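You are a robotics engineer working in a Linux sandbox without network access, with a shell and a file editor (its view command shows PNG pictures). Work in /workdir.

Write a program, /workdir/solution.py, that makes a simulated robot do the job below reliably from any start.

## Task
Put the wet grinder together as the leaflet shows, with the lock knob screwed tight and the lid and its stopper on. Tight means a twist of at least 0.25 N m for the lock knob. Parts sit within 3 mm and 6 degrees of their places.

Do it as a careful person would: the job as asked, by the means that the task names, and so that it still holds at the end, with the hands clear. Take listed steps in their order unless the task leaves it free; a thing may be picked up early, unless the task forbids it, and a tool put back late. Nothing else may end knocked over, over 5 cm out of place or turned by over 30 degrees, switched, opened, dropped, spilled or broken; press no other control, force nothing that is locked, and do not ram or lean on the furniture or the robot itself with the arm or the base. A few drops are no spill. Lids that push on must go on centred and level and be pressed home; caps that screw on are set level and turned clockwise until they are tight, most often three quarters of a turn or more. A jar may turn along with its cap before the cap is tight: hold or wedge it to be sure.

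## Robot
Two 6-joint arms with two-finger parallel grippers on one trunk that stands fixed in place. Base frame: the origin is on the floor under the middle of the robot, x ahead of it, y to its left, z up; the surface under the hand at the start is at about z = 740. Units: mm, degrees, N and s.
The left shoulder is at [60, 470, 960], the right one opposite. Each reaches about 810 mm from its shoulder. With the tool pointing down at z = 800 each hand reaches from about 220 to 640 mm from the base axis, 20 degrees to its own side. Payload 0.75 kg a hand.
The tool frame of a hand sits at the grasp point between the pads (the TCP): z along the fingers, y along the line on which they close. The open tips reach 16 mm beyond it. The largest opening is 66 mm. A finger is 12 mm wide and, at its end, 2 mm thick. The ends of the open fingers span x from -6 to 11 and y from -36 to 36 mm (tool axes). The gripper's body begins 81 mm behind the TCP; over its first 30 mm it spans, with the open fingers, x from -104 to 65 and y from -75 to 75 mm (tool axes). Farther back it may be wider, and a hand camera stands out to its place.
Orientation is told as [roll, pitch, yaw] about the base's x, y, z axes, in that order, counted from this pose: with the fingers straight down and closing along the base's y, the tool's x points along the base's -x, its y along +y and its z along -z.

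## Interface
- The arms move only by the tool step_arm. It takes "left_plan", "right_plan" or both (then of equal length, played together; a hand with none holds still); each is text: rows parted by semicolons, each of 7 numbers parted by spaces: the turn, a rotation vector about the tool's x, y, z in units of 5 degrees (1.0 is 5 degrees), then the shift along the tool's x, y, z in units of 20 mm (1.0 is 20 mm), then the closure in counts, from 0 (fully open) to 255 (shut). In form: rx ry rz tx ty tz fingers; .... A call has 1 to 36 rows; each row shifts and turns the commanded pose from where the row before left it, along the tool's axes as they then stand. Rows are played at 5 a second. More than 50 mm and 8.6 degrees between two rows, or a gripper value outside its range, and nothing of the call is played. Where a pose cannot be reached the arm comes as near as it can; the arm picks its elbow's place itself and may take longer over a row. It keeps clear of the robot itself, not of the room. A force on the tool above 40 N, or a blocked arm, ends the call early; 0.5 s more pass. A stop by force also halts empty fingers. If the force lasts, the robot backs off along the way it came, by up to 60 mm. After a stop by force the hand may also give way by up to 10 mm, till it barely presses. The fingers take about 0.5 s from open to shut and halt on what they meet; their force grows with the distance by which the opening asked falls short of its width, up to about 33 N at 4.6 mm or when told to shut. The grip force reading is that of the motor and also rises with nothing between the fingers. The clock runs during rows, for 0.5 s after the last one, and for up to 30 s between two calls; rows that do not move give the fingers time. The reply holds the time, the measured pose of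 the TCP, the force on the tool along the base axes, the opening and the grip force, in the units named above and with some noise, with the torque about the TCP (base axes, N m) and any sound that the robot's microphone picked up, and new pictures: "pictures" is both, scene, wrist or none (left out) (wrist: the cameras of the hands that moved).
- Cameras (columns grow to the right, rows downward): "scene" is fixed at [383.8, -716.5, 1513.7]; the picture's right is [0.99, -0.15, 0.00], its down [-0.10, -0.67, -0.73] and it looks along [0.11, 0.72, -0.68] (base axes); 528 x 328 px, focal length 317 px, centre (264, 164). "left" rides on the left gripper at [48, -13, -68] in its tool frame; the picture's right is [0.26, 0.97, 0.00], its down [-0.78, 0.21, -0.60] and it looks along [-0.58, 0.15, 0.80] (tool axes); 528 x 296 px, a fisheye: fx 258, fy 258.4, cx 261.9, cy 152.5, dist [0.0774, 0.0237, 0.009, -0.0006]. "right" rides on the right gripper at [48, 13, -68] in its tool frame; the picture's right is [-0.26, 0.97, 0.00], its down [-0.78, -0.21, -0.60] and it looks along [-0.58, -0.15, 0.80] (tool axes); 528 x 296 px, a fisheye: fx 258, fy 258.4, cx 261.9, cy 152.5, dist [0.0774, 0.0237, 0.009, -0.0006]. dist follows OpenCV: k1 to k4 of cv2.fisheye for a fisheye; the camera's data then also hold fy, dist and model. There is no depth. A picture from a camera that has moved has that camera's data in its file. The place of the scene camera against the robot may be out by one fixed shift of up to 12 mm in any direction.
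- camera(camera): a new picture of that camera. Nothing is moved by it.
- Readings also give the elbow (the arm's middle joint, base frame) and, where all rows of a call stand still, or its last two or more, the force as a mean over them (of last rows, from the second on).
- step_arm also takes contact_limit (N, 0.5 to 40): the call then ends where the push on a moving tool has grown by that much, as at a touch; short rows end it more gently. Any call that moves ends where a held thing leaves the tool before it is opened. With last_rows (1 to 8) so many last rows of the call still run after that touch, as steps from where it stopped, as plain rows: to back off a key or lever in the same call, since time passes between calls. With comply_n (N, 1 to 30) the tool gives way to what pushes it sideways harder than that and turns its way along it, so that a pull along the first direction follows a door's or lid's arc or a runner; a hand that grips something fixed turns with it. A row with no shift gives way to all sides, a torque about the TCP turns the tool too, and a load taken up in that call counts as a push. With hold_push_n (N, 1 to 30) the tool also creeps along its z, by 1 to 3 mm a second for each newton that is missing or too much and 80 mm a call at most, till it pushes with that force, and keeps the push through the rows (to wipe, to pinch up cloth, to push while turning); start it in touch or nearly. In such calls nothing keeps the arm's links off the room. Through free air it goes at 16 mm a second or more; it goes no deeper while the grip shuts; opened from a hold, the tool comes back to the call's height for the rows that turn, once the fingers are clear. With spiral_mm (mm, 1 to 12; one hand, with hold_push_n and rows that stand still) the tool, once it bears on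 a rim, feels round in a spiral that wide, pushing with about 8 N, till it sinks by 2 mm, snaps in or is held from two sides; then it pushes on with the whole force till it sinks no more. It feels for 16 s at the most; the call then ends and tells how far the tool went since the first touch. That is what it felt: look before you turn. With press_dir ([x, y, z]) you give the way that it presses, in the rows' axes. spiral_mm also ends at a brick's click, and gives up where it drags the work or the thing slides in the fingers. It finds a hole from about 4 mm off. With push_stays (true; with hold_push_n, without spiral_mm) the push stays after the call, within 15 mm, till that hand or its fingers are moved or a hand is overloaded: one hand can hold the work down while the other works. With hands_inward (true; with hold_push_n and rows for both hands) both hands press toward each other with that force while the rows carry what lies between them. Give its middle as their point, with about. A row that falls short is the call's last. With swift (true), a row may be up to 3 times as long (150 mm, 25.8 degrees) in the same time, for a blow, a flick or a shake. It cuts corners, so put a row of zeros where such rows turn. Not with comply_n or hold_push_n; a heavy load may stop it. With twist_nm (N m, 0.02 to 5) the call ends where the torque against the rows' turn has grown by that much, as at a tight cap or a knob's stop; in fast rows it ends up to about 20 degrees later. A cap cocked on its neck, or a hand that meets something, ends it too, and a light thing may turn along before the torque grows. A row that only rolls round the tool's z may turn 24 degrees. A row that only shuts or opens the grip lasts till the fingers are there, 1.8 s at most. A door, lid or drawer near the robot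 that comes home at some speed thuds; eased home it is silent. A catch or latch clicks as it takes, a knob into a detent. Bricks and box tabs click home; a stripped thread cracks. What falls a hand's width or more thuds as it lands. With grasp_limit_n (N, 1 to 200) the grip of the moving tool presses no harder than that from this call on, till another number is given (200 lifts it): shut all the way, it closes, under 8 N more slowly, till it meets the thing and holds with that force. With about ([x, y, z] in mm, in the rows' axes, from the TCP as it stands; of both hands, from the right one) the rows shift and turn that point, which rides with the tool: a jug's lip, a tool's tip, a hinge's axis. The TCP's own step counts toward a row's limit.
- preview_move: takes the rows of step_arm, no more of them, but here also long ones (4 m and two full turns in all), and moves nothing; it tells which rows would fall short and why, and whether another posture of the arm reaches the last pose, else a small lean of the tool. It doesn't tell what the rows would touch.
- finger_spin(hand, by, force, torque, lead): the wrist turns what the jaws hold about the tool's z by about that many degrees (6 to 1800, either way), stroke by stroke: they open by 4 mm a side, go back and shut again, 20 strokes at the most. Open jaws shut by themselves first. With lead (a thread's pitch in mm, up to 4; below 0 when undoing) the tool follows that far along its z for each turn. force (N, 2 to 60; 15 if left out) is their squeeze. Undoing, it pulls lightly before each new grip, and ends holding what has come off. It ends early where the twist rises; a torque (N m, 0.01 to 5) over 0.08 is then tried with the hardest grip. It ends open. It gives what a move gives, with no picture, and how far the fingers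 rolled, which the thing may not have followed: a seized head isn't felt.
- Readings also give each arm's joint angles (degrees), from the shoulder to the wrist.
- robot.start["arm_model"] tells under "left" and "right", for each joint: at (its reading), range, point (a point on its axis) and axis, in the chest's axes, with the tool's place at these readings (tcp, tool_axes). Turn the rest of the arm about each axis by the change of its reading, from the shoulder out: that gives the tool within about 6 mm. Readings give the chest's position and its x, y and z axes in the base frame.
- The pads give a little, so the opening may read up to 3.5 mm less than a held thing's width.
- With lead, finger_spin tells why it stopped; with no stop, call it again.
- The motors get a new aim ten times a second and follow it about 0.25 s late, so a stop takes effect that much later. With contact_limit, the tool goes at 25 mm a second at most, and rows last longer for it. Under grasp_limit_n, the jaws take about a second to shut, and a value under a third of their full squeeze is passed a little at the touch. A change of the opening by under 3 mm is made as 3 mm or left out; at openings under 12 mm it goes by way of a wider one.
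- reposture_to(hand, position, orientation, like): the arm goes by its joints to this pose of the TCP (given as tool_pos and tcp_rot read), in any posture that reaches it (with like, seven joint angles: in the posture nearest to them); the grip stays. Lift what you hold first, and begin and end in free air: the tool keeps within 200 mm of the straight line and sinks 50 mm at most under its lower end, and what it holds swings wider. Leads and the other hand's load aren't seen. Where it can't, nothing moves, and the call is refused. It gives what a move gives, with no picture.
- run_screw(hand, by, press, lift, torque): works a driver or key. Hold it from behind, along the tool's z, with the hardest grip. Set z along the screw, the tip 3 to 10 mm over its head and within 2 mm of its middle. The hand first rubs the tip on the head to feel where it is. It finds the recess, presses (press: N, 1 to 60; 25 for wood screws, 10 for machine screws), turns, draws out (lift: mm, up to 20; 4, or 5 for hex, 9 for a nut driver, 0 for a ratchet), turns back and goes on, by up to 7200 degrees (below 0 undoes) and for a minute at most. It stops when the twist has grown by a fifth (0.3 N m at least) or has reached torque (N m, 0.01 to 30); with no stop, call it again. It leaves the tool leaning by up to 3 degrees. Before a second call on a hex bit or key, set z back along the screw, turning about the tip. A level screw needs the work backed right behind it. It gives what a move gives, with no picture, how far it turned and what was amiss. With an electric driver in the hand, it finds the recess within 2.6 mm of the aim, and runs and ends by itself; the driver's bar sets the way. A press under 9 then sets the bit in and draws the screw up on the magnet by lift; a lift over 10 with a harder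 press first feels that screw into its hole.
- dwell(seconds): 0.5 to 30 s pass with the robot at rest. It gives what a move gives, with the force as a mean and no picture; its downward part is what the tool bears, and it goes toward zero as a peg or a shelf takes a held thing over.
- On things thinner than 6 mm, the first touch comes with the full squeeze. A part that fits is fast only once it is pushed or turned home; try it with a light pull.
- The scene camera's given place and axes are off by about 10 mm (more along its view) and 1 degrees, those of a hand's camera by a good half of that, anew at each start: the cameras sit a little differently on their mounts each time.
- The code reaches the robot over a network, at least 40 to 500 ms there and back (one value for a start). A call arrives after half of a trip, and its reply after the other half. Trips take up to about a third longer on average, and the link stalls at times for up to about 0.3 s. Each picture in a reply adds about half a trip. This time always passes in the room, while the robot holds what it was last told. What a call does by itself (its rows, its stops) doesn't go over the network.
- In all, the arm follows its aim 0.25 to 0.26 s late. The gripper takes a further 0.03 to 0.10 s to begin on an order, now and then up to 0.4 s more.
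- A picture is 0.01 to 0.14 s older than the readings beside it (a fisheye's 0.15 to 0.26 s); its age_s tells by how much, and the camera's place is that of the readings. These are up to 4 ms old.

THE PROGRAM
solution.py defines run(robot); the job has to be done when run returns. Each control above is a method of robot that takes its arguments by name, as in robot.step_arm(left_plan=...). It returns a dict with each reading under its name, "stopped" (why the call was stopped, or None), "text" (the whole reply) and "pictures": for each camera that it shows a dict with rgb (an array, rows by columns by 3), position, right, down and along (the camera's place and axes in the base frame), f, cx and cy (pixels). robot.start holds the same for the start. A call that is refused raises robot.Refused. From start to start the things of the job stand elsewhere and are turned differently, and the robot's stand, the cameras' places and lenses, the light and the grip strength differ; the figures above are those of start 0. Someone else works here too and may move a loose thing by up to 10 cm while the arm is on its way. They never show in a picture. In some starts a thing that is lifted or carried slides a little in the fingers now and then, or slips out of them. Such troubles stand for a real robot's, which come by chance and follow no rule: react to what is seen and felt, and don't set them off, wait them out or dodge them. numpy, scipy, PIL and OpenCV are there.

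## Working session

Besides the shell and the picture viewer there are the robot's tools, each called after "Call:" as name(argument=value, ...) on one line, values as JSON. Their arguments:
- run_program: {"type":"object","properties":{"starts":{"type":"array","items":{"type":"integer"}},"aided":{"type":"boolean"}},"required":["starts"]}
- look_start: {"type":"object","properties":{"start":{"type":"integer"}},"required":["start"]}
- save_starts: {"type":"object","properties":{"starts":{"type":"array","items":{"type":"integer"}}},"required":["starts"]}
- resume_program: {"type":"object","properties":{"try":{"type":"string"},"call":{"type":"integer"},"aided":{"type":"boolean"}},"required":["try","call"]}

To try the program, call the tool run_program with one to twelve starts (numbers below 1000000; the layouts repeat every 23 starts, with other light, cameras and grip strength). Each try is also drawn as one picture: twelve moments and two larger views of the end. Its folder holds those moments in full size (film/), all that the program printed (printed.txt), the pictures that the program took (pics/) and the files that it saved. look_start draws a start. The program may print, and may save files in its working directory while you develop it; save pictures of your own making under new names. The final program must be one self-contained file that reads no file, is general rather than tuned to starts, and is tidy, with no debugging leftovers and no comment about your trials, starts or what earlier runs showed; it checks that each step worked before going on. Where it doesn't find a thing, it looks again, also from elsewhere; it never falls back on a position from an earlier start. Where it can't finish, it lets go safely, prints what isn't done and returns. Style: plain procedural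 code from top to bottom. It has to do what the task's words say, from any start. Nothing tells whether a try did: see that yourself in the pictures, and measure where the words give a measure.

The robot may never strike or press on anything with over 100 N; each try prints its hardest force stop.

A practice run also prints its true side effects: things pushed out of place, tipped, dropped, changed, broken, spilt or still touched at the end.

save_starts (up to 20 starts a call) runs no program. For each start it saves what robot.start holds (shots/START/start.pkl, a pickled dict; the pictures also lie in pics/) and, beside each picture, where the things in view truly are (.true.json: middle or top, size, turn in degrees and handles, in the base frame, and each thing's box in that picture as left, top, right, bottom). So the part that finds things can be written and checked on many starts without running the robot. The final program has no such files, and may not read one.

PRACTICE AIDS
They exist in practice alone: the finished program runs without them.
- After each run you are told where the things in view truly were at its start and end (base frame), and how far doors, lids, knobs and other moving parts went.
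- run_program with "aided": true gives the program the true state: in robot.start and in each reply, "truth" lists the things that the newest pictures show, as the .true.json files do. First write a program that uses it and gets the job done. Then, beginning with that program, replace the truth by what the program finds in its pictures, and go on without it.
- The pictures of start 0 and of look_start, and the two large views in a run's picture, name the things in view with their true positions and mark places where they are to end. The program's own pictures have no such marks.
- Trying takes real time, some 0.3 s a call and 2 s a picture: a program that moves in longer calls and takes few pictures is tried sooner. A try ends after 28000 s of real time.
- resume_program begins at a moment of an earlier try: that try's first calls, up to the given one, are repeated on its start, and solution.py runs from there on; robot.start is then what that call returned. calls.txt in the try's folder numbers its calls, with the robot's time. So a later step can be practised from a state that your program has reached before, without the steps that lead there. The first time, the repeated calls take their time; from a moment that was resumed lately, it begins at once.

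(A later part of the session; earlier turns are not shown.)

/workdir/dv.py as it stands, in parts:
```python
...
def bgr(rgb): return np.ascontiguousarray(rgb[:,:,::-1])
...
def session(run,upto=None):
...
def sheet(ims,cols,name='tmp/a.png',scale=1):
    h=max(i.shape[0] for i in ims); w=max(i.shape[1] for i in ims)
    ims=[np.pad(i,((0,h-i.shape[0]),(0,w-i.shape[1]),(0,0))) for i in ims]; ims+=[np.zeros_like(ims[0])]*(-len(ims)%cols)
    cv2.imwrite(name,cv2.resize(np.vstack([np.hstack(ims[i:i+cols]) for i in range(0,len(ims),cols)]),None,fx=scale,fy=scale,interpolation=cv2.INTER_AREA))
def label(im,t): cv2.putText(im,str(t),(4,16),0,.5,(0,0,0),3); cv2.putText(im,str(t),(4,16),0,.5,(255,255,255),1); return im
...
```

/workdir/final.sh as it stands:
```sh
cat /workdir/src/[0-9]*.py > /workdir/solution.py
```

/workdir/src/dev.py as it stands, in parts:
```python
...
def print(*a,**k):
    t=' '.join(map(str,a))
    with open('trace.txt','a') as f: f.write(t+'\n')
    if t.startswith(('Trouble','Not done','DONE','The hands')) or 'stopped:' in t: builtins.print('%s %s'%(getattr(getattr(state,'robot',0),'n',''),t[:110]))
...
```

Call:
run_program(starts=[341,346,347,348,349,350,351,352])

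```text
start 341: the program ran to its end; ended at 3137 s after 1710 calls; force stops 0; side effects: none; picture: runs/047_start341/film.png
truly, at the start (base frame, mm): grinder base middle [494.0, 112.0, 875.0], turned -89.0 degrees; grinder drum middle [375.0, 420.0, 795.0], turned 114.0 degrees; roller holder middle [680.0, -144.0, 771.0], turned 70.0 degrees; stone roller middle [419.0, -137.0, 782.0], turned -90.0 degrees; batter wiper middle [390.0, -368.0, 785.0], turned -90.0 degrees; stone roller middle [419.0, -242.0, 782.0], turned -90.0 degrees; batter wiper middle [450.0, -368.0, 785.0], turned -90.0 degrees; pressure plate middle [575.0, -240.0, 756.0], turned 90.0 degrees; buffer ring middle [713.0, -270.0, 746.0], turned 163.0 degrees; grinder lid middle [644.0, 421.0, 792.0], turned 89.0 degrees; lid stopper middle [496.0, -164.0, 763.0], turned 65.0 degrees; lock knob middle [540.0, -390.0, 760.0], turned 40.0 degrees; draining board middle [490.0, -260.0, 751.0], turned -90.0 degrees
truly, at the end (base frame, mm): grinder base middle [444.0, 147.0, 875.0], turned -100.0 degrees; grinder drum middle [447.0, 146.0, 925.0], turned 69.0 degrees; roller holder middle [447.0, 146.0, 938.0], turned 80.0 degrees; stone roller middle [454.0, 196.0, 927.0], turned 80.0 degrees; batter wiper middle [389.0, 155.0, 931.0], turned 170.0 degrees; stone roller middle [436.0, 94.0, 928.0], turned -102.0 degrees; batter wiper middle [504.0, 135.0, 931.0], turned -10.0 degrees; pressure plate middle [446.0, 147.0, 977.0], turned 171.0 degrees; buffer ring middle [446.0, 147.0, 991.0], turned -73.0 degrees; grinder lid middle [895.0, 636.0, 784.0], turned 44.0 degrees; lid stopper middle [496.0, -164.0, 763.0], turned 65.0 degrees; lock knob middle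 [446.0, 147.0, 1009.0], turned -161.0 degrees; draining board middle [523.0, 429.0, 744.0], turned -91.0 degrees; draining board middle [490.0, -260.0, 751.0], turned -90.0 degrees; lunch carrier leaflet middle [-40.0, 691.0, 1113.0], turned 0.0 degrees
truly, parts that move: second window handle turns from 0 (shut) to 90 (open) degrees: 0 at the start, 0 to 0 on the way, 0 at the end
92    [92] stopped: stopped in row 21 (left hand): the held thing left the tool; the commanded pose is now the me
92 Trouble: the drum slipped out of the left hand.
134    [134] stopped: stopped in row 6 (left hand): the held thing left the tool; the commanded pose is now the me
134 Trouble: the drum slipped out of the left hand.
162 Trouble: no free way for the left arm.
798 Trouble: the ring is not where it was.
1024    [1024] stopped: stopped in row 5 (left hand): the torque grew by the amount asked; the commanded pose is no
1034 Trouble: the lid is not where it was.
1369 Trouble: the lid was not found.
1704 Trouble: the lid was not found.
1704 Not done: lid, stopper.

start 346: the program ran to its end; ended at 1671 s after 1119 calls; force stops 0; side effects: none; picture: runs/047_start346/film.png
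truly, at the start (base frame, mm): grinder base middle [518.0, 92.0, 875.0], turned 93.0 degrees; grinder drum middle [392.0, 411.0, 795.0], turned 83.0 degrees; roller holder middle [648.0, -122.0, 776.0], turned 15.0 degrees; stone roller middle [419.0, -137.0, 782.0], turned -90.0 degrees; batter wiper middle [390.0, -368.0, 785.0], turned -90.0 degrees; stone roller middle [419.0, -242.0, 782.0], turned -90.0 degrees; batter wiper middle [450.0, -368.0, 785.0], turned -90.0 degrees; pressure plate middle [650.0, -247.0, 752.0], turned -51.0 degrees; buffer ring middle [753.0, -295.0, 746.0], turned 17.0 degrees; grinder lid middle [632.0, 380.0, 792.0], turned 83.0 degrees; lid stopper middle [529.0, -329.0, 763.0], turned -163.0 degrees; lock knob middle [574.0, -400.0, 760.0], turned 34.0 degrees; draining board middle [490.0, -260.0, 751.0], turned -90.0 degrees
truly, at the end (base frame, mm): grinder base middle [434.0, 135.0, 875.0], turned 83.0 degrees; grinder drum middle [433.0, 135.0, 925.0], turned 143.0 degrees; roller holder middle [432.0, 135.0, 938.0], turned 82.0 degrees; stone roller middle [437.0, 185.0, 927.0], turned 84.0 degrees; batter wiper middle [376.0, 141.0, 931.0], turned 172.0 degrees; stone roller middle [424.0, 84.0, 928.0], turned -99.0 degrees; batter wiper middle [490.0, 126.0, 931.0], turned -7.0 degrees; pressure plate middle [432.0, 135.0, 977.0], turned 31.0 degrees; buffer ring middle [432.0, 135.0, 991.0], turned -144.0 degrees; grinder lid middle [434.0, 135.0, 1010.0], turned 68.0 degrees; lid stopper middle [433.0, 135.0, 1059.0], turned -180.0 degrees; lock knob middle [432.0, 135.0, 1009.0], turned -178.0 degrees; draining board middle [511.0, 396.0, 744.0], turned -97.0 degrees; draining board middle [490.0, -260.0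, 751.0], turned -90.0 degrees; lunch carrier leaflet middle [-40.0, 691.0, 1113.0], turned 0.0 degrees
59    [59] stopped: stopped in row 2 (left hand): the held thing left the tool; the commanded pose is now the mea
952    [952] stopped: stopped in row 6 (left hand): the torque grew by the amount asked; the commanded pose is now
1119 DONE

start 347: the program ran to its end; ended at 1586 s after 1128 calls; force stops 0; side effects: none; picture: runs/047_start347/film.png
truly, at the start (base frame, mm): grinder base middle [457.0, 79.0, 875.0], turned 80.0 degrees; grinder drum middle [318.0, 416.0, 795.0], turned 73.0 degrees; roller holder middle [596.0, -125.0, 776.0], turned -3.0 degrees; stone roller middle [369.0, -137.0, 782.0], turned -90.0 degrees; batter wiper middle [340.0, -368.0, 785.0], turned -90.0 degrees; stone roller middle [369.0, -242.0, 782.0], turned -90.0 degrees; batter wiper middle [400.0, -368.0, 785.0], turned -90.0 degrees; pressure plate middle [659.0, -227.0, 748.0], turned -122.0 degrees; buffer ring middle [525.0, -119.0, 754.0], turned -97.0 degrees; grinder lid middle [598.0, 383.0, 792.0], turned 91.0 degrees; lid stopper middle [470.0, -260.0, 763.0], turned 11.0 degrees; lock knob middle [632.0, -353.0, 752.0], turned 16.0 degrees; draining board middle [440.0, -260.0, 751.0], turned -90.0 degrees
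truly, at the end (base frame, mm): grinder base middle [417.0, 114.0, 875.0], turned 79.0 degrees; grinder drum middle [416.0, 114.0, 925.0], turned 103.0 degrees; roller holder middle [415.0, 114.0, 938.0], turned 81.0 degrees; stone roller middle [424.0, 164.0, 927.0], turned 82.0 degrees; batter wiper middle [473.0, 103.0, 931.0], turned -11.0 degrees; stone roller middle [406.0, 63.0, 928.0], turned -101.0 degrees; batter wiper middle [359.0, 124.0, 931.0], turned 169.0 degrees; pressure plate middle [414.0, 114.0, 977.0], turned 99.0 degrees; buffer ring middle [416.0, 114.0, 991.0], turned 3.0 degrees; grinder lid middle [416.0, 114.0, 1010.0], turned 71.0 degrees; lid stopper middle [416.0, 113.0, 1059.0], turned 91.0 degrees; lock knob middle [415.0, 115.0, 1009.0], turned -59.0 degrees; draining board middle [476.0, 380.0, 744.0], turned -89.0 degrees; draining board middle [440.0, -260.0, 751.0], turned -90.0 degrees
959    [959] stopped: stopped in row 9 (left hand): the torque grew by the amount asked; the commanded pose is now
1128 DONE

start 348: the program ran to its end; ended at 2959 s after 1613 calls; force stops 0; side effects: none; picture: runs/047_start348/film.png
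truly, at the start (base frame, mm): grinder base middle [503.0, 125.0, 875.0], turned -90.0 degrees; grinder drum middle [383.0, 507.0, 795.0], turned 9.0 degrees; roller holder middle [690.0, -132.0, 771.0], turned -97.0 degrees; stone roller middle [419.0, -137.0, 782.0], turned -90.0 degrees; batter wiper middle [390.0, -368.0, 785.0], turned -90.0 degrees; stone roller middle [419.0, -242.0, 782.0], turned -90.0 degrees; batter wiper middle [450.0, -368.0, 785.0], turned -90.0 degrees; pressure plate middle [682.0, -236.0, 748.0], turned -90.0 degrees; buffer ring middle [544.0, -117.0, 754.0], turned -95.0 degrees; grinder lid middle [644.0, 400.0, 792.0], turned 85.0 degrees; lid stopper middle [506.0, -242.0, 763.0], turned 42.0 degrees; lock knob middle [528.0, -404.0, 760.0], turned 87.0 degrees; draining board middle [490.0, -260.0, 751.0], turned -90.0 degrees; draining board middle [523.0, 411.0, 744.0], turned -95.0 degrees
truly, at the end (base frame, mm): grinder base middle [451.0, 157.0, 875.0], turned -87.0 degrees; grinder drum middle [453.0, 156.0, 926.0], turned -63.0 degrees; roller holder middle [453.0, 157.0, 938.0], turned 95.0 degrees; stone roller middle [449.0, 209.0, 928.0], turned 93.0 degrees; batter wiper middle [511.0, 164.0, 934.0], turned 5.0 degrees; stone roller middle [456.0, 105.0, 928.0], turned -87.0 degrees; batter wiper middle [396.0, 153.0, 931.0], turned -176.0 degrees; pressure plate middle [452.0, 157.0, 979.0], turned -37.0 degrees; grinder lid middle [454.0, 156.0, 1011.0], turned 37.0 degrees; lid stopper middle [455.0, 156.0, 1060.0], turned 76.0 degrees; lock knob middle [453.0, 157.0, 1012.0], turned -93.0 degrees; draining board middle [523.0, 411.0, 744.0], turned -95.0 degrees; draining board middle [490.0, -260.0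, 751.0], turned -90.0 degrees; lunch carrier leaflet middle [-40.0, 691.0, 1113.0], turned 0.0 degrees
433    [433] stopped: stopped in row 6 (right hand): the held thing left the tool; the commanded pose is now the m
433 Trouble: the wiper 1 slipped out of the right hand.
534 Trouble: the wiper 2 is not where it was.
643 Trouble: the wiper 2 sits too high.
803 Trouble: the plate sits too high.
866 Trouble: the plate sits too high.
928 Trouble: the plate sits too high.
1202    [1202] stopped: stopped in row 4 (left hand): the torque grew by the amount asked; the commanded pose is no
1223    [1223] stopped: stopped in row 3 (left hand): the torque grew by the amount asked; the commanded pose is no
1247    [1247] stopped: stopped in row 3 (left hand): the torque grew by the amount asked; the commanded pose is no
1269    [1269] stopped: stopped in row 3 (left hand): the torque grew by the amount asked; the commanded pose is no
1291    [1291] stopped: stopped in row 3 (left hand): the torque grew by the amount asked; the commanded pose is no
1316    [1316] stopped: stopped in row 3 (left hand): the torque grew by the amount asked; the commanded pose is no
1340    [1340] stopped: stopped in row 3 (left hand): the torque grew by the amount asked; the commanded pose is no
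1363    [1363] stopped: stopped in row 3 (left hand): the torque grew by the amount asked; the commanded pose is no
1385    [1385] stopped: stopped in row 3 (left hand): the torque grew by the amount asked; the commanded pose is no
1407    [1407] stopped: stopped in row 3 (left hand): the torque grew by the amount asked; the commanded pose is no
1431    [1431] stopped: stopped in row 3 (left hand): the torque grew by the amount asked; the commanded pose is no
1613 DONE

start 349: the program ran to its end; ended at 1997 s after 1176 calls; force stops 0; side effects: none; picture: runs/047_start349/film.png
truly, at the start (base frame, mm): grinder base middle [532.0, 123.0, 875.0], turned -87.0 degrees; grinder drum middle [366.0, 504.0, 795.0], turned -35.0 degrees; roller holder middle [703.0, -151.0, 771.0], turned -119.0 degrees; stone roller middle [419.0, -137.0, 782.0], turned -90.0 degrees; batter wiper middle [390.0, -368.0, 785.0], turned -90.0 degrees; stone roller middle [419.0, -242.0, 782.0], turned -90.0 degrees; batter wiper middle [450.0, -368.0, 785.0], turned -90.0 degrees; pressure plate middle [613.0, -254.0, 756.0], turned 23.0 degrees; buffer ring middle [578.0, -89.0, 751.0], turned 1.0 degrees; grinder lid middle [646.0, 487.0, 792.0], turned -87.0 degrees; lid stopper middle [508.0, -305.0, 763.0], turned 90.0 degrees; lock knob middle [665.0, -402.0, 752.0], turned 58.0 degrees; draining board middle [490.0, -260.0, 751.0], turned -90.0 degrees
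truly, at the end (base frame, mm): grinder base middle [455.0, 152.0, 875.0], turned -87.0 degrees; grinder drum middle [458.0, 152.0, 925.0], turned -98.0 degrees; roller holder middle [456.0, 151.0, 938.0], turned -89.0 degrees; stone roller middle [455.0, 203.0, 928.0], turned 94.0 degrees; batter wiper middle [399.0, 149.0, 931.0], turned -177.0 degrees; stone roller middle [459.0, 99.0, 928.0], turned -85.0 degrees; batter wiper middle [515.0, 154.0, 931.0], turned 3.0 degrees; pressure plate middle [456.0, 152.0, 977.0], turned -24.0 degrees; grinder lid middle [458.0, 153.0, 1010.0], turned -132.0 degrees; lid stopper middle [458.0, 153.0, 1059.0], turned 83.0 degrees; lock knob middle [457.0, 152.0, 1009.0], turned -146.0 degrees; draining board middle [512.0, 408.0, 744.0], turned -90.0 degrees; draining board middle [490.0, -260.0, 751.0], turned -90.0 degrees; lunch carrier leaflet middle [-40.0, 691.0, 1113.0], turned 0.0 degrees
59    [59] stopped: stopped in row 1 (left hand): the held thing left the tool; the commanded pose is now the mea
994    [994] stopped: stopped in row 6 (left hand): the torque grew by the amount asked; the commanded pose is now
1176 DONE

start 350: the program ran to its end; ended at 1520 s after 1092 calls; force stops 0; side effects: none; picture: runs/047_start350/film.png
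truly, at the start (base frame, mm): grinder base middle [526.0, 119.0, 875.0], turned -83.0 degrees; grinder drum middle [386.0, 413.0, 795.0], turned 6.0 degrees; roller holder middle [667.0, -171.0, 771.0], turned -39.0 degrees; stone roller middle [419.0, -87.0, 782.0], turned -90.0 degrees; batter wiper middle [390.0, -318.0, 785.0], turned -90.0 degrees; stone roller middle [419.0, -192.0, 782.0], turned -90.0 degrees; batter wiper middle [450.0, -318.0, 785.0], turned -90.0 degrees; pressure plate middle [570.0, -138.0, 756.0], turned 179.0 degrees; buffer ring middle [663.0, -260.0, 746.0], turned -104.0 degrees; grinder lid middle [681.0, 541.0, 790.0], turned -138.0 degrees; lid stopper middle [509.0, -268.0, 763.0], turned -18.0 degrees; lock knob middle [515.0, -351.0, 760.0], turned 125.0 degrees; draining board middle [490.0, -210.0, 751.0], turned -90.0 degrees; draining board middle [508.0, 447.0, 744.0], turned -87.0 degrees
truly, at the end (base frame, mm): grinder base middle [455.0, 168.0, 875.0], turned -94.0 degrees; grinder drum middle [457.0, 168.0, 925.0], turned -47.0 degrees; roller holder middle [457.0, 168.0, 938.0], turned -94.0 degrees; stone roller middle [459.0, 219.0, 927.0], turned 88.0 degrees; batter wiper middle [400.0, 171.0, 931.0], turned 177.0 degrees; stone roller middle [453.0, 116.0, 928.0], turned -93.0 degrees; batter wiper middle [515.0, 163.0, 931.0], turned -3.0 degrees; pressure plate middle [456.0, 168.0, 977.0], turned -74.0 degrees; grinder lid middle [458.0, 168.0, 1010.0], turned 168.0 degrees; lid stopper middle [457.0, 168.0, 1059.0], turned 48.0 degrees; lock knob middle [457.0, 168.0, 1009.0], turned -113.0 degrees; draining board middle [508.0, 447.0, 744.0], turned -87.0 degrees; draining board middle [491.0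, -210.0, 751.0], turned -90.0 degrees
937    [937] stopped: stopped in row 6 (left hand): the torque grew by the amount asked; the commanded pose is now
1092 DONE

start 351: the program ran to its end; ended at 1728 s after 1134 calls; force stops 0; side effects: none; picture: runs/047_start351/film.png
truly, at the start (base frame, mm): grinder base middle [475.0, 92.0, 875.0], turned -89.0 degrees; grinder drum middle [325.0, 378.0, 795.0], turned 76.0 degrees; roller holder middle [657.0, -142.0, 771.0], turned -111.0 degrees; stone roller middle [301.0, -102.0, 774.0], turned 103.0 degrees; batter wiper middle [364.0, -386.0, 785.0], turned -78.0 degrees; stone roller middle [366.0, -257.0, 782.0], turned -78.0 degrees; batter wiper middle [423.0, -374.0, 785.0], turned -78.0 degrees; pressure plate middle [519.0, -223.0, 756.0], turned 102.0 degrees; buffer ring middle [490.0, -92.0, 754.0], turned 35.0 degrees; grinder lid middle [635.0, 464.0, 791.0], turned 117.0 degrees; lid stopper middle [467.0, -300.0, 763.0], turned 102.0 degrees; lock knob middle [560.0, -341.0, 760.0], turned 173.0 degrees; draining board middle [440.0, -260.0, 751.0], turned -78.0 degrees; draining board middle [460.0, 393.0, 744.0], turned -90.0 degrees
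truly, at the end (base frame, mm): grinder base middle [427.0, 126.0, 875.0], turned -98.0 degrees; grinder drum middle [429.0, 126.0, 925.0], turned 107.0 degrees; roller holder middle [429.0, 125.0, 938.0], turned -95.0 degrees; stone roller middle [431.0, 176.0, 927.0], turned 87.0 degrees; batter wiper middle [371.0, 131.0, 931.0], turned 174.0 degrees; stone roller middle [422.0, 74.0, 927.0], turned -100.0 degrees; batter wiper middle [486.0, 118.0, 931.0], turned -8.0 degrees; pressure plate middle [429.0, 126.0, 977.0], turned -155.0 degrees; grinder lid middle [430.0, 125.0, 1010.0], turned 60.0 degrees; lid stopper middle [430.0, 125.0, 1059.0], turned 146.0 degrees; lock knob middle [429.0, 126.0, 1009.0], turned 60.0 degrees; draining board middle [460.0, 393.0, 744.0], turned -90.0 degrees; draining board middle [440.0, -260.0, 751.0], turned -78.0 degrees
963    [963] stopped: stopped in row 12 (left hand): the torque grew by the amount asked; the commanded pose is no
986 Trouble: no free way for the left arm.
1133 DONE

start 352: the program ran to its end; ended at 1676 s after 1064 calls; force stops 0; side effects: none; picture: runs/047_start352/film.png
truly, at the start (base frame, mm): grinder base middle [495.0, 104.0, 875.0], turned -91.0 degrees; grinder drum middle [394.0, 391.0, 795.0], turned 99.0 degrees; roller holder middle [644.0, -141.0, 776.0], turned 39.0 degrees; stone roller middle [419.0, -137.0, 782.0], turned -90.0 degrees; batter wiper middle [390.0, -368.0, 785.0], turned -90.0 degrees; stone roller middle [419.0, -242.0, 782.0], turned -90.0 degrees; batter wiper middle [450.0, -368.0, 785.0], turned -90.0 degrees; pressure plate middle [575.0, -240.0, 756.0], turned 90.0 degrees; buffer ring middle [509.0, -76.0, 746.0],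 turned 39.0 degrees; grinder lid middle [634.0, 428.0, 792.0], turned 99.0 degrees; lid stopper middle [508.0, -305.0, 763.0], turned 90.0 degrees; lock knob middle [668.0, -373.0, 752.0], turned 117.0 degrees; draining board middle [490.0, -260.0, 751.0], turned -90.0 degrees; draining board middle [513.0, 409.0, 744.0], turned -81.0 degrees
truly, at the end (base frame, mm): grinder base middle [412.0, 118.0, 875.0], turned -94.0 degrees; grinder drum middle [414.0, 117.0, 925.0], turned 75.0 degrees; roller holder middle [414.0, 117.0, 938.0], turned 86.0 degrees; stone roller middle [416.0, 168.0, 927.0], turned 86.0 degrees; batter wiper middle [357.0, 121.0, 931.0], turned 177.0 degrees; stone roller middle [409.0, 64.0, 927.0], turned -94.0 degrees; batter wiper middle [473.0, 114.0, 931.0], turned -3.0 degrees; pressure plate middle [414.0, 117.0, 977.0], turned 177.0 degrees; grinder lid middle [415.0, 117.0, 1010.0], turned 45.0 degrees; lid stopper middle [415.0, 118.0, 1059.0], turned 136.0 degrees; lock knob middle [414.0, 118.0, 1009.0], turned 8.0 degrees; draining board middle [513.0, 409.0, 744.0], turned -81.0 degrees; draining board middle [490.0, -260.0, 751.0], turned -90.0 degrees; lunch carrier leaflet middle [-40.0, 691.0, 1113.0], turned 0.0 degrees
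910    [910] stopped: stopped in row 9 (left hand): the torque grew by the amount asked; the commanded pose is now
1064 DONE
```

```bash
cd /workdir && sh final.sh && cmp solution.py keep/solution_046.py && sed -n 1,75p runs/047_start341/trace.txt | cut -c1-150; grep -n -A14 "lid is not where" runs/047_start341/trace.txt | cut -c1-150
```

```text
== stock: call 28 t 59 cpu 43 wall 191
   [40] fit base in locate_base by llrr: 0.64 d [ 0.2 -0.4 -0.2 -0.1  0.1 -0.1]
   [40] fit base in locate_base by llrr: 0.65 d [-0. -0. -0. -0.  0. -0.]
   [40] fit post in locate_base by llrr: 0.48 d [-0.6  0.5  0.  -0.1 -0.   0. ]
   [40] plan_drag [-55.45  45.92  -0.  ] from [497.  108.1 740.2  90.6   0.2]
   [46] fit post in draw_base by l: 0.64 d [ 1.  -0.7 -0.1  0.  -0.   0. ]
   [49] close_on left post opening 14.8
   [61] draw_base [442.6 148.9 740.1  90.6   0.2]
   [73] fit base in locate_base by llrr: 0.64 d [  6.3  -5.1  -0.2   0.1   0.  -10.3]
   [73] fit base in locate_base by llrr: 0.65 d [ 0. -0. -0.  0.  0. -0.]
   [73] fit post in locate_base by llrr: 0.47 d [-0.6  0.3  0.1 -0.1 -0.   0. ]
   [73] plan_drag [-9.19  7.72 -0.  ] from [448.3 143.8 740.   80.4   0.2]
== base: call 73 t 166 cpu 45 wall 253
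   [73] plan_drag [-9.19  7.72 -0.  ] from [448.3 143.8 740.   80.4   0.2]
   [79] fit drum in confirm by l: 0.60 d [-0.  -0.1 -0.   0.2  0.4 -0. ]
   [81] fit drum in confirm by l: 0.52 d [-1.6  0.  -0.2  0.  -0.6 -0. ]
   [89] close_on left drum opening 25.5
   [91] fit drum in fitted by l: 0.29 d [ 5.7  0.   3.6  0.8  6.2 -0.3]
== drum held: call 91 t 193 cpu 45 wall 271
   [92] stopped: stopped in row 21 (left hand): the held thing left the tool; the commanded pose is now the measured one
Trouble: the drum slipped out of the left hand.
== trouble 92: call 92 t 199 cpu 46 wall 277
   [96] plan_drag [-9.19  7.72 -0.  ] from [448.3 143.8 740.   80.4   0.2]
   [106] fit drum in find_again by lll: 0.20 d [-2.  -0.7  0.5  0.3  0.5 -0.1]
   [106] search drum [520.9 526.5 749.3   0.    1. ] 0.66
   [116] search drum [520.2 525.1 748.9  -0.    0.2] 0.67
   [120] fit drum in confirm by l: 0.53 d [-0.9 -0.6  0.5 -0.7  0.5 -0. ]
   [122] fit drum in confirm by l: 0.56 d [ 1.   0.5 -0.7  0.4 -0.   0. ]
   [133] close_on left drum opening 25.9
   [134] stopped: stopped in row 6 (left hand): the held thing left the tool; the commanded pose is now the measured one
Trouble: the drum slipped out of the left hand.
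== trouble 134: call 134 t 272 cpu 48 wall 319
   [138] plan_drag [-9.19  7.72 -0.  ] from [448.3 143.8 740.   80.4   0.2]
   [148] fit lid in find_again by lll: 0.02 d [-0.9 -1.  -0.  -0.  -0.   0. ]
   [148] search lid [898.6 630.4 740.4  -0.    0. ] 0.43
   [148] search drum [523.8 524.9 749.   -0.    0.1] 0.73
   [152] fit drum in confirm by l: 0.60 d [ 0.  -0.2 -0.5 -0.1  0.2 -0. ]
   [154] fit drum in confirm by l: 0.54 d [-0.3 -0.1  0.4 -0.3  0.2 -0. ]
   [160] close_on left drum opening 25.2
   [162] fit drum in fitted by l: 0.52 d [ 1.9 -0.   2.8  0.2 -1.2  0.1]
== drum held: call 162 t 320 cpu 50 wall 347
Trouble: no free way for the left arm.
== trouble 162: call 162 t 320 cpu 61 wall 358
   [175] fit drum in fitted by l: 0.51 d [-0.1  0.   0.2  0.   0.   0. ]
   [175] fit drum in fitted by rrl: 0.41 d [-0.1 -0.1  0.1 -0.1  0.2  0.1]
   [175] fit drum in fitted by rrl: 0.41 d [-0.2 -0.1  0.3 -0.   0.3  0.1]
   [175] fit drum in misplacement by r: 0.53 d [-0.1 -1.1  1.9 -0.  -0.  -0. ]
   [175] fit post in misplacement by r: 0.56 d [-0.9  0.1 -2.4 -0.  -0.   0. ]
   [175] fit drum in misplacement by r: 0.33 d [1.2 2.6 1.8 0.  0.  0. ]
   [175] fit post in misplacement by r: 0.57 d [-0.3 -0.2 -0.3  0.   0.  -0. ]
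   [175] fit drum in misplacement by l: 0.49 d [-0.1  0.   0.1 -0.  -0.   0. ]
   [175] fit post in misplacement by l: 0.00 d [0. 0. 0. 0. 0. 0.]
   [175] misplacement [0.84 1.79 3.38]
== drum lined up: call 175 t 358 cpu 64 wall 394
   [177] descend short 0.0 push 0.4
   [194] descend short 0.0 push 1.7
   [202] descend short 0.0 push -0.9
   [210] descend short 0.0 push 0.2
   [236] descend short 8.9 push 8.7
   [241] fit drum in check_seat by l: 0.59 d [-0.1 -1.9 -4.2  0.1 -0.2  0. ]
== drum on: call 241 t 421 cpu 64 wall 452
   [241] plan_drag [-9.19  7.72 -0.  ] from [448.3 143.8 740.   80.4   0.2]
   [247] fit holder in confirm by r: 0.53 d [ 0.9 -0.2 -0.1 -0.  -0.  -0.1]
   [249] fit holder in confirm by r: 0.48 d [ 0.2  0.1 -0.2 -0.   0.  -0.1]
   [258] close_on right holder opening 28.1
   [260] fit holder in fitted by r: 0.42 d [-0.1 -0.  -0.1 -0.4  0.1  0.3]
== holder fetch 260: call 260 t 451 cpu 67 wall 471
   [263] fit holder in fitted by r: 0.55 d [-0.1 -0.1 -0.1  0.2 -0.1  0.1]
   [267] fit holder in hand_over by l: 0.55 d [-1.  -1.   1.9  0.1  0.  -0.1]
   [269] fit holder in hand_over by l: 0.55 d [-0.3  0.2  0.3 -0.  -0.   0.1]
   [272] close_on left holder opening 28.1
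   [278] fit holder in fitted by l: 0.62 d [-0.3  0.3 -0.1 -0.1 -0.3 -0.3]
== holder held: call 280 t 483 cpu 68 wall 496
   [292] fit holder in fitted by l: 0.52 d [ 0.3  0.   0.1 -0.   0.5  0. ]
   [292] fit holder in fitted by rrl: 0.36 d [ 0.5 -0.8 -0.1  0.5  0.6  1.4]
318:Trouble: the lid is not where it was.
319-== trouble 1034: call 1034 t 1622 cpu 120 wall 1656
320-   [1048] search lid [469.8 287.9 747.9  -0.    0.5] 0.05
321-   [1112] search lid [436.8 289.  749.    0.    1.4] 0.04
322-   [1177] search lid [456.3 306.3 747.6  -0.    0.4] 0.03
323-   [1241] search lid [795.3 -36.5 740.1  -0.    0. ] 0.03
324-   [1305] search lid [545.8 244.8 748.    0.    0.6] 0.02
325-   [1369] search lid [464.9 308.6 747.    0.    0.9] 0.04
326-Trouble: the lid was not found.
327-== trouble 1369: call 1369 t 2374 cpu 150 wall 2078
328-   [1383] search lid [470.8 288.8 747.4  -0.    1.1] 0.05
329-   [1447] search lid [439.1 287.6 749.4  -0.    0.9] 0.04
330-   [1512] search lid [446.1 303.  747.5  -0.    0.8] 0.03
331-   [1576] search lid [795.2 -36.3 740.    0.    0. ] 0.03
332-   [1640] search lid [375.8  11.1 740.   -0.    0. ] 0.03
```

```bash
cd /workdir && awk '/roller 2 on/,/plate sits too high/' runs/047_start348/trace.txt | grep -v "in fitted\|in misplacement" | cut -c1-150 | head -90
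```

```text
== roller 2 on: call 413 t 812 cpu 64 wall 743
   [419] fit wiper 1 in confirm by r: 0.52 d [ 0.   0.2  0.1 -0.1 -0.   0.3]
   [421] fit wiper 1 in confirm by r: 0.57 d [-0.1 -1.5  0.4  0.   0.  -0.2]
   [429] close_on right wiper 1 opening 3.8
== wiper 1 fetch 431: call 431 t 846 cpu 66 wall 764
   [433] stopped: stopped in row 6 (right hand): the held thing left the tool; the commanded pose is now the measured one
Trouble: the wiper 1 slipped out of the right hand.
== trouble 433: call 433 t 850 cpu 66 wall 767
   [447] fit board in find_again by rrr: 0.54 d [ 0.3 -0.5 -0.6  0.  -0.2  0.2]
   [447] fit wiper 2 in find_again by rrr: 0.70 d [ 0.6 -0.3 -0.1 -0.   0.   0.1]
   [447] fit stopper in find_again by rrr: 0.57 d [ 0.7 -0.  -0.2  0.   0.  -0. ]
   [447] search wiper 1 [ 452.  -328.2  747.2  -89.9    0.1] 0.70
   [451] fit wiper 1 in confirm by r: 0.48 d [-0.3  0.5  0.1 -0.1 -0.1  0.2]
   [453] fit wiper 1 in confirm by r: 0.63 d [-0.1 -1.8  0.4 -0.  -0.1 -0.3]
   [461] close_on right wiper 1 opening 3.8
== wiper 1 fetch 463: call 463 t 918 cpu 70 wall 804
   [470] fit wiper 1 in hand_over by l: 0.71 d [ 1.6  1.6  1.8  0.3 -0.1 -0.3]
   [472] fit wiper 1 in hand_over by l: 0.67 d [ 0.1  0.2  1.6  0.2 -0.1  0. ]
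   [475] close_on left wiper 1 opening 3.8
== wiper 1 held: call 483 t 959 cpu 70 wall 835
   [496] misplacement [-0.35 -0.04  0.47]
== wiper 1 lined up: call 496 t 990 cpu 74 wall 862
   [497] descend short 0.0 push 1.0
   [505] descend short 0.0 push -0.3
   [523] descend short 4.2 push 10.5
   [528] fit wiper 1 in check_seat by l: 0.58 d [-0.4  0.1 -4.6 -0.1  0.   0.2]
== wiper 1 on: call 528 t 1035 cpu 75 wall 906
   [534] fit wiper 2 in confirm by r: 0.02 d [ 0.6 -0.3  0.   0.   0.   6. ]
Trouble: the wiper 2 is not where it was.
== trouble 534: call 534 t 1052 cpu 76 wall 915
   [548] fit board in find_again by rrr: 0.56 d [-0.5 -0.1  0.1  0.1 -0.3 -0. ]
   [548] fit stopper in find_again by rrr: 0.60 d [-0.   0.2 -0.2  0.   0.  -0. ]
   [548] fit knob in find_again by rrr: 0.56 d [ 0.4 -0.1  0.1  0.  -0.   0.7]
   [548] search wiper 2 [ 382.1 -362.7  749.4   92.     0.4] 0.33
   [558] search wiper 2 [ 381.2 -362.4  751.6   91.5    0.2] 0.39
   [562] fit wiper 2 in confirm by r: 0.22 d [ -7.2  -0.8   0.2   0.    0.  -10.8]
   [564] fit wiper 2 in confirm by r: 0.17 d [ -8.2   1.7   0.   -0.   -0.  -11.6]
   [573] close_on right wiper 2 opening 3.8
== wiper 2 fetch 575: call 575 t 1182 cpu 120 wall 1027
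   [582] fit wiper 2 in hand_over by l: 0.38 d [-0.2  0.1  0.2  0.1  0.3 -0.2]
   [584] fit wiper 2 in hand_over by l: 0.33 d [-0.4  0.6  0.3  0.1  0.2 -0. ]
   [594] close_on left wiper 2 opening 3.8
== wiper 2 held: call 602 t 1235 cpu 121 wall 1065
   [616] misplacement [0.33 0.05 0.15]
== wiper 2 lined up: call 616 t 1269 cpu 125 wall 1095
   [618] descend short 0.0 push 1.1
   [624] descend short 0.0 push -2.0
   [638] descend short 9.1 push 5.4
   [643] fit wiper 2 in check_seat by l: 0.41 d [-0.  -4.9  2.1 -0.3 -0.  -0.7]
Trouble: the wiper 2 sits too high.
== trouble 643: call 643 t 1307 cpu 125 wall 1151
   [653] fit wiper 2 in confirm by l: 0.61 d [-3.7  0.6 -0.1  0.2  0.  -0.3]
   [655] fit wiper 2 in confirm by l: 0.64 d [-0.8  0.1 -0.   0.1  0.  -0.1]
   [665] close_on left wiper 2 opening 3.8
== wiper 2 held: call 667 t 1351 cpu 126 wall 1179
   [679] misplacement [ 1.7  -0.38  0.69]
== wiper 2 lined up: call 679 t 1376 cpu 130 wall 1203
   [679] descend short 0.0 push -2.1
   [691] descend short 0.0 push -0.5
   [706] descend short 6.0 push 8.1
   [711] fit wiper 2 in check_seat by l: 0.59 d [-2.3  5.4 -0.7  0.   0.   1.7]
== wiper 2 on: call 711 t 1420 cpu 130 wall 1266
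   [717] fit plate in confirm by r: 0.67 d [ 0.   0.1  0.1  0.  -0.1  0. ]
   [719] fit plate in confirm by r: 0.65 d [ 0.1  0.1  0.  -0.  -0.1 -0. ]
   [726] close_on right plate opening 26.4
== plate fetch 728: call 728 t 1452 cpu 132 wall 1287
== plate fetch 741: call 741 t 1475 cpu 132 wall 1306
   [747] fit plate in confirm by l: 0.64 d [-0.4 -0.   0.2  0.  -0.   0. ]
   [749] fit plate in confirm by l: 0.66 d [-0.3  0.2  0.4  0.   0.   0. ]
   [755] close_on left plate opening 26.8
== plate held: call 757 t 1505 cpu 133 wall 1325
   [770] misplacement [-0.47 -0.38 -0.39]
== plate lined up: call 770 t 1535 cpu 136 wall 1354
   [771] descend short 0.0 push -0.3
   [786] descend short 0.0 push 0.6
   [798] descend short 2.0 push 6.1
   [803] fit plate in check_seat by l: 0.53 d [ 1.7 -0.1 -0.3  0.3 -0.6 -0. ]
Trouble: the plate sits too high.
```

```bash
cd /workdir && export OMP_NUM_THREADS=1 && cat > /tmp/t_c.py <<'EOF'
exec(open('/workdir/dv.py').read())
L,V=session('047_start348','trouble 534')
W=[v for v in V if 530<v.n<=645]; print([(v.n,v.hand[0]) for v in W])
sheet([label(bgr(v.rgb),v.n) for v in W[:18]],3,scale=.9)
EOF
python3 /tmp/t_c.py; for f in runs/04[2-7]*/trace.txt; do echo -n "$(basename $(dirname $f)): "; grep "fit drum in fitted by l\|drum slipped" $f | sed 's/.*by l: //; s/Trouble: the drum//' | awk '{printf "%s | ", $0}' | sed 's/  */ /g'| cut -c1-230; echo; done
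```

```text
[(534, 'r'), (542, 'r'), (545, 'r'), (548, 'r'), (552, 'r'), (555, 'r'), (558, 'r'), (562, 'r'), (564, 'r'), (575, 'r'), (578, 'r'), (582, 'l'), (584, 'l'), (600, 'l'), (612, 'r'), (615, 'r'), (616, 'l'), (643, 'l')]
042_start105: 0.57 d [ 1.3 -0.1 2.8 -0.1 -0.3 -0. ] | 0.52 d [-0.1 -0. 0.2 0. -0. 0.1] | 

042_start144: 0.46 d [ 0.2 -0.3 0.3 -0.1 0.3 -0. ] | 0.52 d [ 0. 0.1 0.4 0.1 -0.4 -0. ] | 

042_start200: 0.48 d [ 1. -0. 4.1 -0. -0. 0. ] | 0.50 d [-0.1 0. 0.2 0. -0. -0. ] | 

042_start201: 0.40 d [-0.3 0.3 1.9 0.5 2.9 -0.2] | 0.44 d [-0.1 0.1 0.2 0.2 0.2 -0.1] | 

042_start202: 0.41 d [-0.1 0.4 0.5 0.2 -0.7 -0.1] | 0.42 d [ 1.4 -0.2 0.2 -0.2 -1.1 0.1] | 

042_start203: 0.50 d [ 0.9 -0.1 2.7 0.1 -0.1 -0.1] | 0.46 d [-0.2 0.1 0.2 -0.2 -0.3 -0.2] | 

042_start204: 0.48 d [ 1.3 0.4 1.7 0.1 -0.7 -0.1] | 0.46 d [ 0.1 -0. 0. -0.1 0. -0.1] | 

042_start205: 0.43 d [-0.3 0.4 1. 0.3 -0.4 -0.1] | 0.44 d [ 0.6 -0. 0.7 0. -0. 0. ] | 

042_start206: 0.30 d [ 5.3 -0.7 9.1 1.8 3. -0.8] | 0.52 d [ 0.5 0.6 5.8 -1.6 -2.6 0.5] | 

042_start208: 0.47 d [ 1.4 0.1 -0.2 -0.5 -1.4 0.2] | 0.47 d [-0.1 0. -0. -0.1 -0.3 -0. ] | 0.47 d [ 4. -0.3 8.8 0.2 0.7 -0.1] | 

042_start95: 0.23 d [ 6.5 1.2 3.7 -2.7 7.6 1.3] | 0.34 d [ 5.9 -1.6 5.9 1.6 -1.3 -1. ] | 

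042_start96: 0.50 d [-2. 0.3 1.5 0.2 0.6 -0.1] | 0.55 d [ 2. -0.4 -0.5 -0.2 -0.8 0.1] | 

043_start206: 0.26 d [ 6.3 -0.1 3.1 1.1 6.7 -0.5] | 0.37 d [ 4.2 -0.1 7.6 -0.5 -3.6 0.3] | 

043_start300: 0.47 d [-0. 0.2 1. 0.3 0. 0. ] | 0.52 d [ 1.7 -0. 3.3 -0.1 -0.3 0.3] | 

043_start301: 0.48 d [-0.1 0.2 0.8 0.4 0.1 -0. ] | 0.56 d [ 3.6 -0.2 7.3 -0.2 1.1 0.1] | 

043_start302: 0.47 d [ 0.9 0.1 2.4 0.2 -0.6 0. ] | 0.49 d [ 0.3 0. -0.5 -0.1 0. -0.1] | 

043_start303: 0.48 d [ 1.3 0.4 1.7 -0.1 -0.9 0.2] | 0.53 d [ 0.2 0. -0.4 0.1 -0.2 -0. ] | 

043_start304: 0.41 d [-0.1 0.4 0.4 0.3 0.2 -0. ] | 0.39 d [-0.3 0.3 0.3 0.3 0.3 -0. ] | 

043_start305: 0.42 d [-0.1 -0. 0.9 -0.1 -0.2 -0. ] | 0.54 d [ 1.6 -0.1 4. 0.2 -0.9 -0. ] | 

043_start306: 0.21 d [ 2.1 -0.5 4.5 -0.4 9.3 0.3] | 0.53 d [ 1.9 0.4 6.6 0.5 -8.7 -0.2] | 

043_start307: 0.49 d [ 0.2 0.4 1.1 0.1 -0.5 -0.1] | 0.40 d [-0.1 -0.1 -0.1 -0.1 -0.1 -0.1] | 

043_start308: 0.45 d [ 0. 0.1 -0.2 0.2 -0.2 -0.1] | 0.52 d [ 0.3 -0.3 -0.3 -0.3 0.2 -0.1] | 

043_start309: 0.52 d [ 0.3 -0.1 1.2 0.1 0.3 -0. ] | 0.50 d [ 0. -0.1 -0. -0.1 0.1 -0.1] | 

043_start310: 0.43 d [ 2.3 0.1 3.4 -0. -0.3 -0.1] | 0.49 d [ 0. -0.1 -0.1 0. 0.1 -0. ] | 

044_start206:  slipped out of the left hand. | 0.48 d [ 0.3 0.1 0.5 0. -0.2 -0.1] | 0.54 d [-0.2 0. 0.1 0. 0. -0.1] | 

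044_start311: 0.40 d [-0.1 0. 0.5 0.1 -0.5 -0. ] | 0.46 d [ 1.2 -0. 3.1 -0.1 0. -0.1] | 

044_start312: 0.50 d [ 0.5 0.4 0.9 -0.1 0.2 0.1] | 0.53 d [ 0.2 0. -0.1 0. -0. 0.1] | 

044_start313: 0.47 d [-0.5 -0.1 0.5 0.1 -0.6 0.1] | 0.51 d [ 0.2 0.1 0.7 -0.1 -0.2 -0. ] | 0.52 d [ 2.6 -0.1 5.1 -0.3 -0.6 0.2] | 0.46 d [ 4.3 -0.2 7.3 0.1 -0.4 -0.1] | 

044_start314: 0.53 d [ 2.8 -0.2 6.7 0.1 -0.5 0. ] | 0.47 d [-0.2 0.2 0.3 0.1 -0.1 0.1] | 

044_start315: 0.47 d [ 3.9 0.1 9.1 -0. 0.1 -0.1] | 0.50 d [-0.2 -0.1 0.5 -0.1 -0.1 -0.1] | 

044_start316: 0.48 d [-0.4 0. 1.1 0.1 -0.9 0. ] | 0.52 d [ 0.2 0. -0.3 -0.1 0.1 -0. ] | 

044_start317: 0.47 d [-0.8 0.2 0.8 0.7 2. -0.2] | 0.40 d [-0.1 0. 0. -0.3 -0.7 0.2] | 

044_start318: 0.54 d [ 1.6 0. 0.6 0.1 -0.7 -0. ] | 0.52 d [-0. 0. 0.2 -0.1 -0.2 0.1] | 

044_start319: 0.50 d [ 0.3 -0.1 0.8 -0. -0.1 -0. ] | 0.27 d [ 3.8 0.1 2.9 0.1 5.4 -0. ] | slipped out of the left hand. | 

044_start320: 0.42 d [ 0. 0.2 0.6 0.1 -0.5 -0.2] | 0.41 d [ 0.7 -0. 2.4 0. -0.8 0. ] | 

044_start321: 0.53 d [ 1.8 -0. 0.2 -0. -0.8 0. ] | 0.53 d [ 0.6 -0. 1.8 -0.2 -0.2 -0.2] | 0.52 d [ 4.2 -0.3 3.3 0.2 -0.1 -0.1] | 

047_start341: 0.29 d [ 5.7 0. 3.6 0.8 6.2 -0.3] | slipped out of the left hand. | slipped out of the left hand. | 0.52 d [ 1.9 -0. 2.8 0.2 -1.2 0.1] | 0.51 d [-0.1 0. 0.2 0. 0. 0. ] | 

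047_start346: 0.40 d [-0.8 0. 0.9 0.1 0.7 -0.1] | 0.34 d [ 0.2 0.3 2.5 0.4 4.1 -0.2] | 

047_start347: 0.47 d [-0.3 0.1 0.6 -0.1 -0.2 0.3] | 0.54 d [ 1. -0. 1.7 0.3 0.4 -0.1] | 

047_start348: 0.46 d [ 1.6 0.4 1.6 0.1 -0.7 0. ] | 0.47 d [ 5.2 -0.1 9.9 0.3 2. -0.2] | 

047_start349: 0.42 d [ 0.8 0.1 2.9 0.2 -0.2 0. ] | 0.46 d [ 0.2 -0. -0.2 -0.1 -0.1 0.1] | 

047_start350: 0.39 d [ 0.2 0.3 0.2 0.3 0.1 -0.3] | 0.40 d [-1. 0.2 -0. 0.7 3.4 -0.2] | 

047_start351: 0.48 d [-6.8 0.1 0. 0.4 -0.3 -0.1] | 0.54 d [ 0.8 0. 0.8 -0.2 0.5 0.1] | 

047_start352: 0.25 d [ 3.6 0.1 3.3 0.2 5.5 -0. ] | 0.42 d [ 0.7 0. 9.3 0.3 -4.2 -0.1] | 
```

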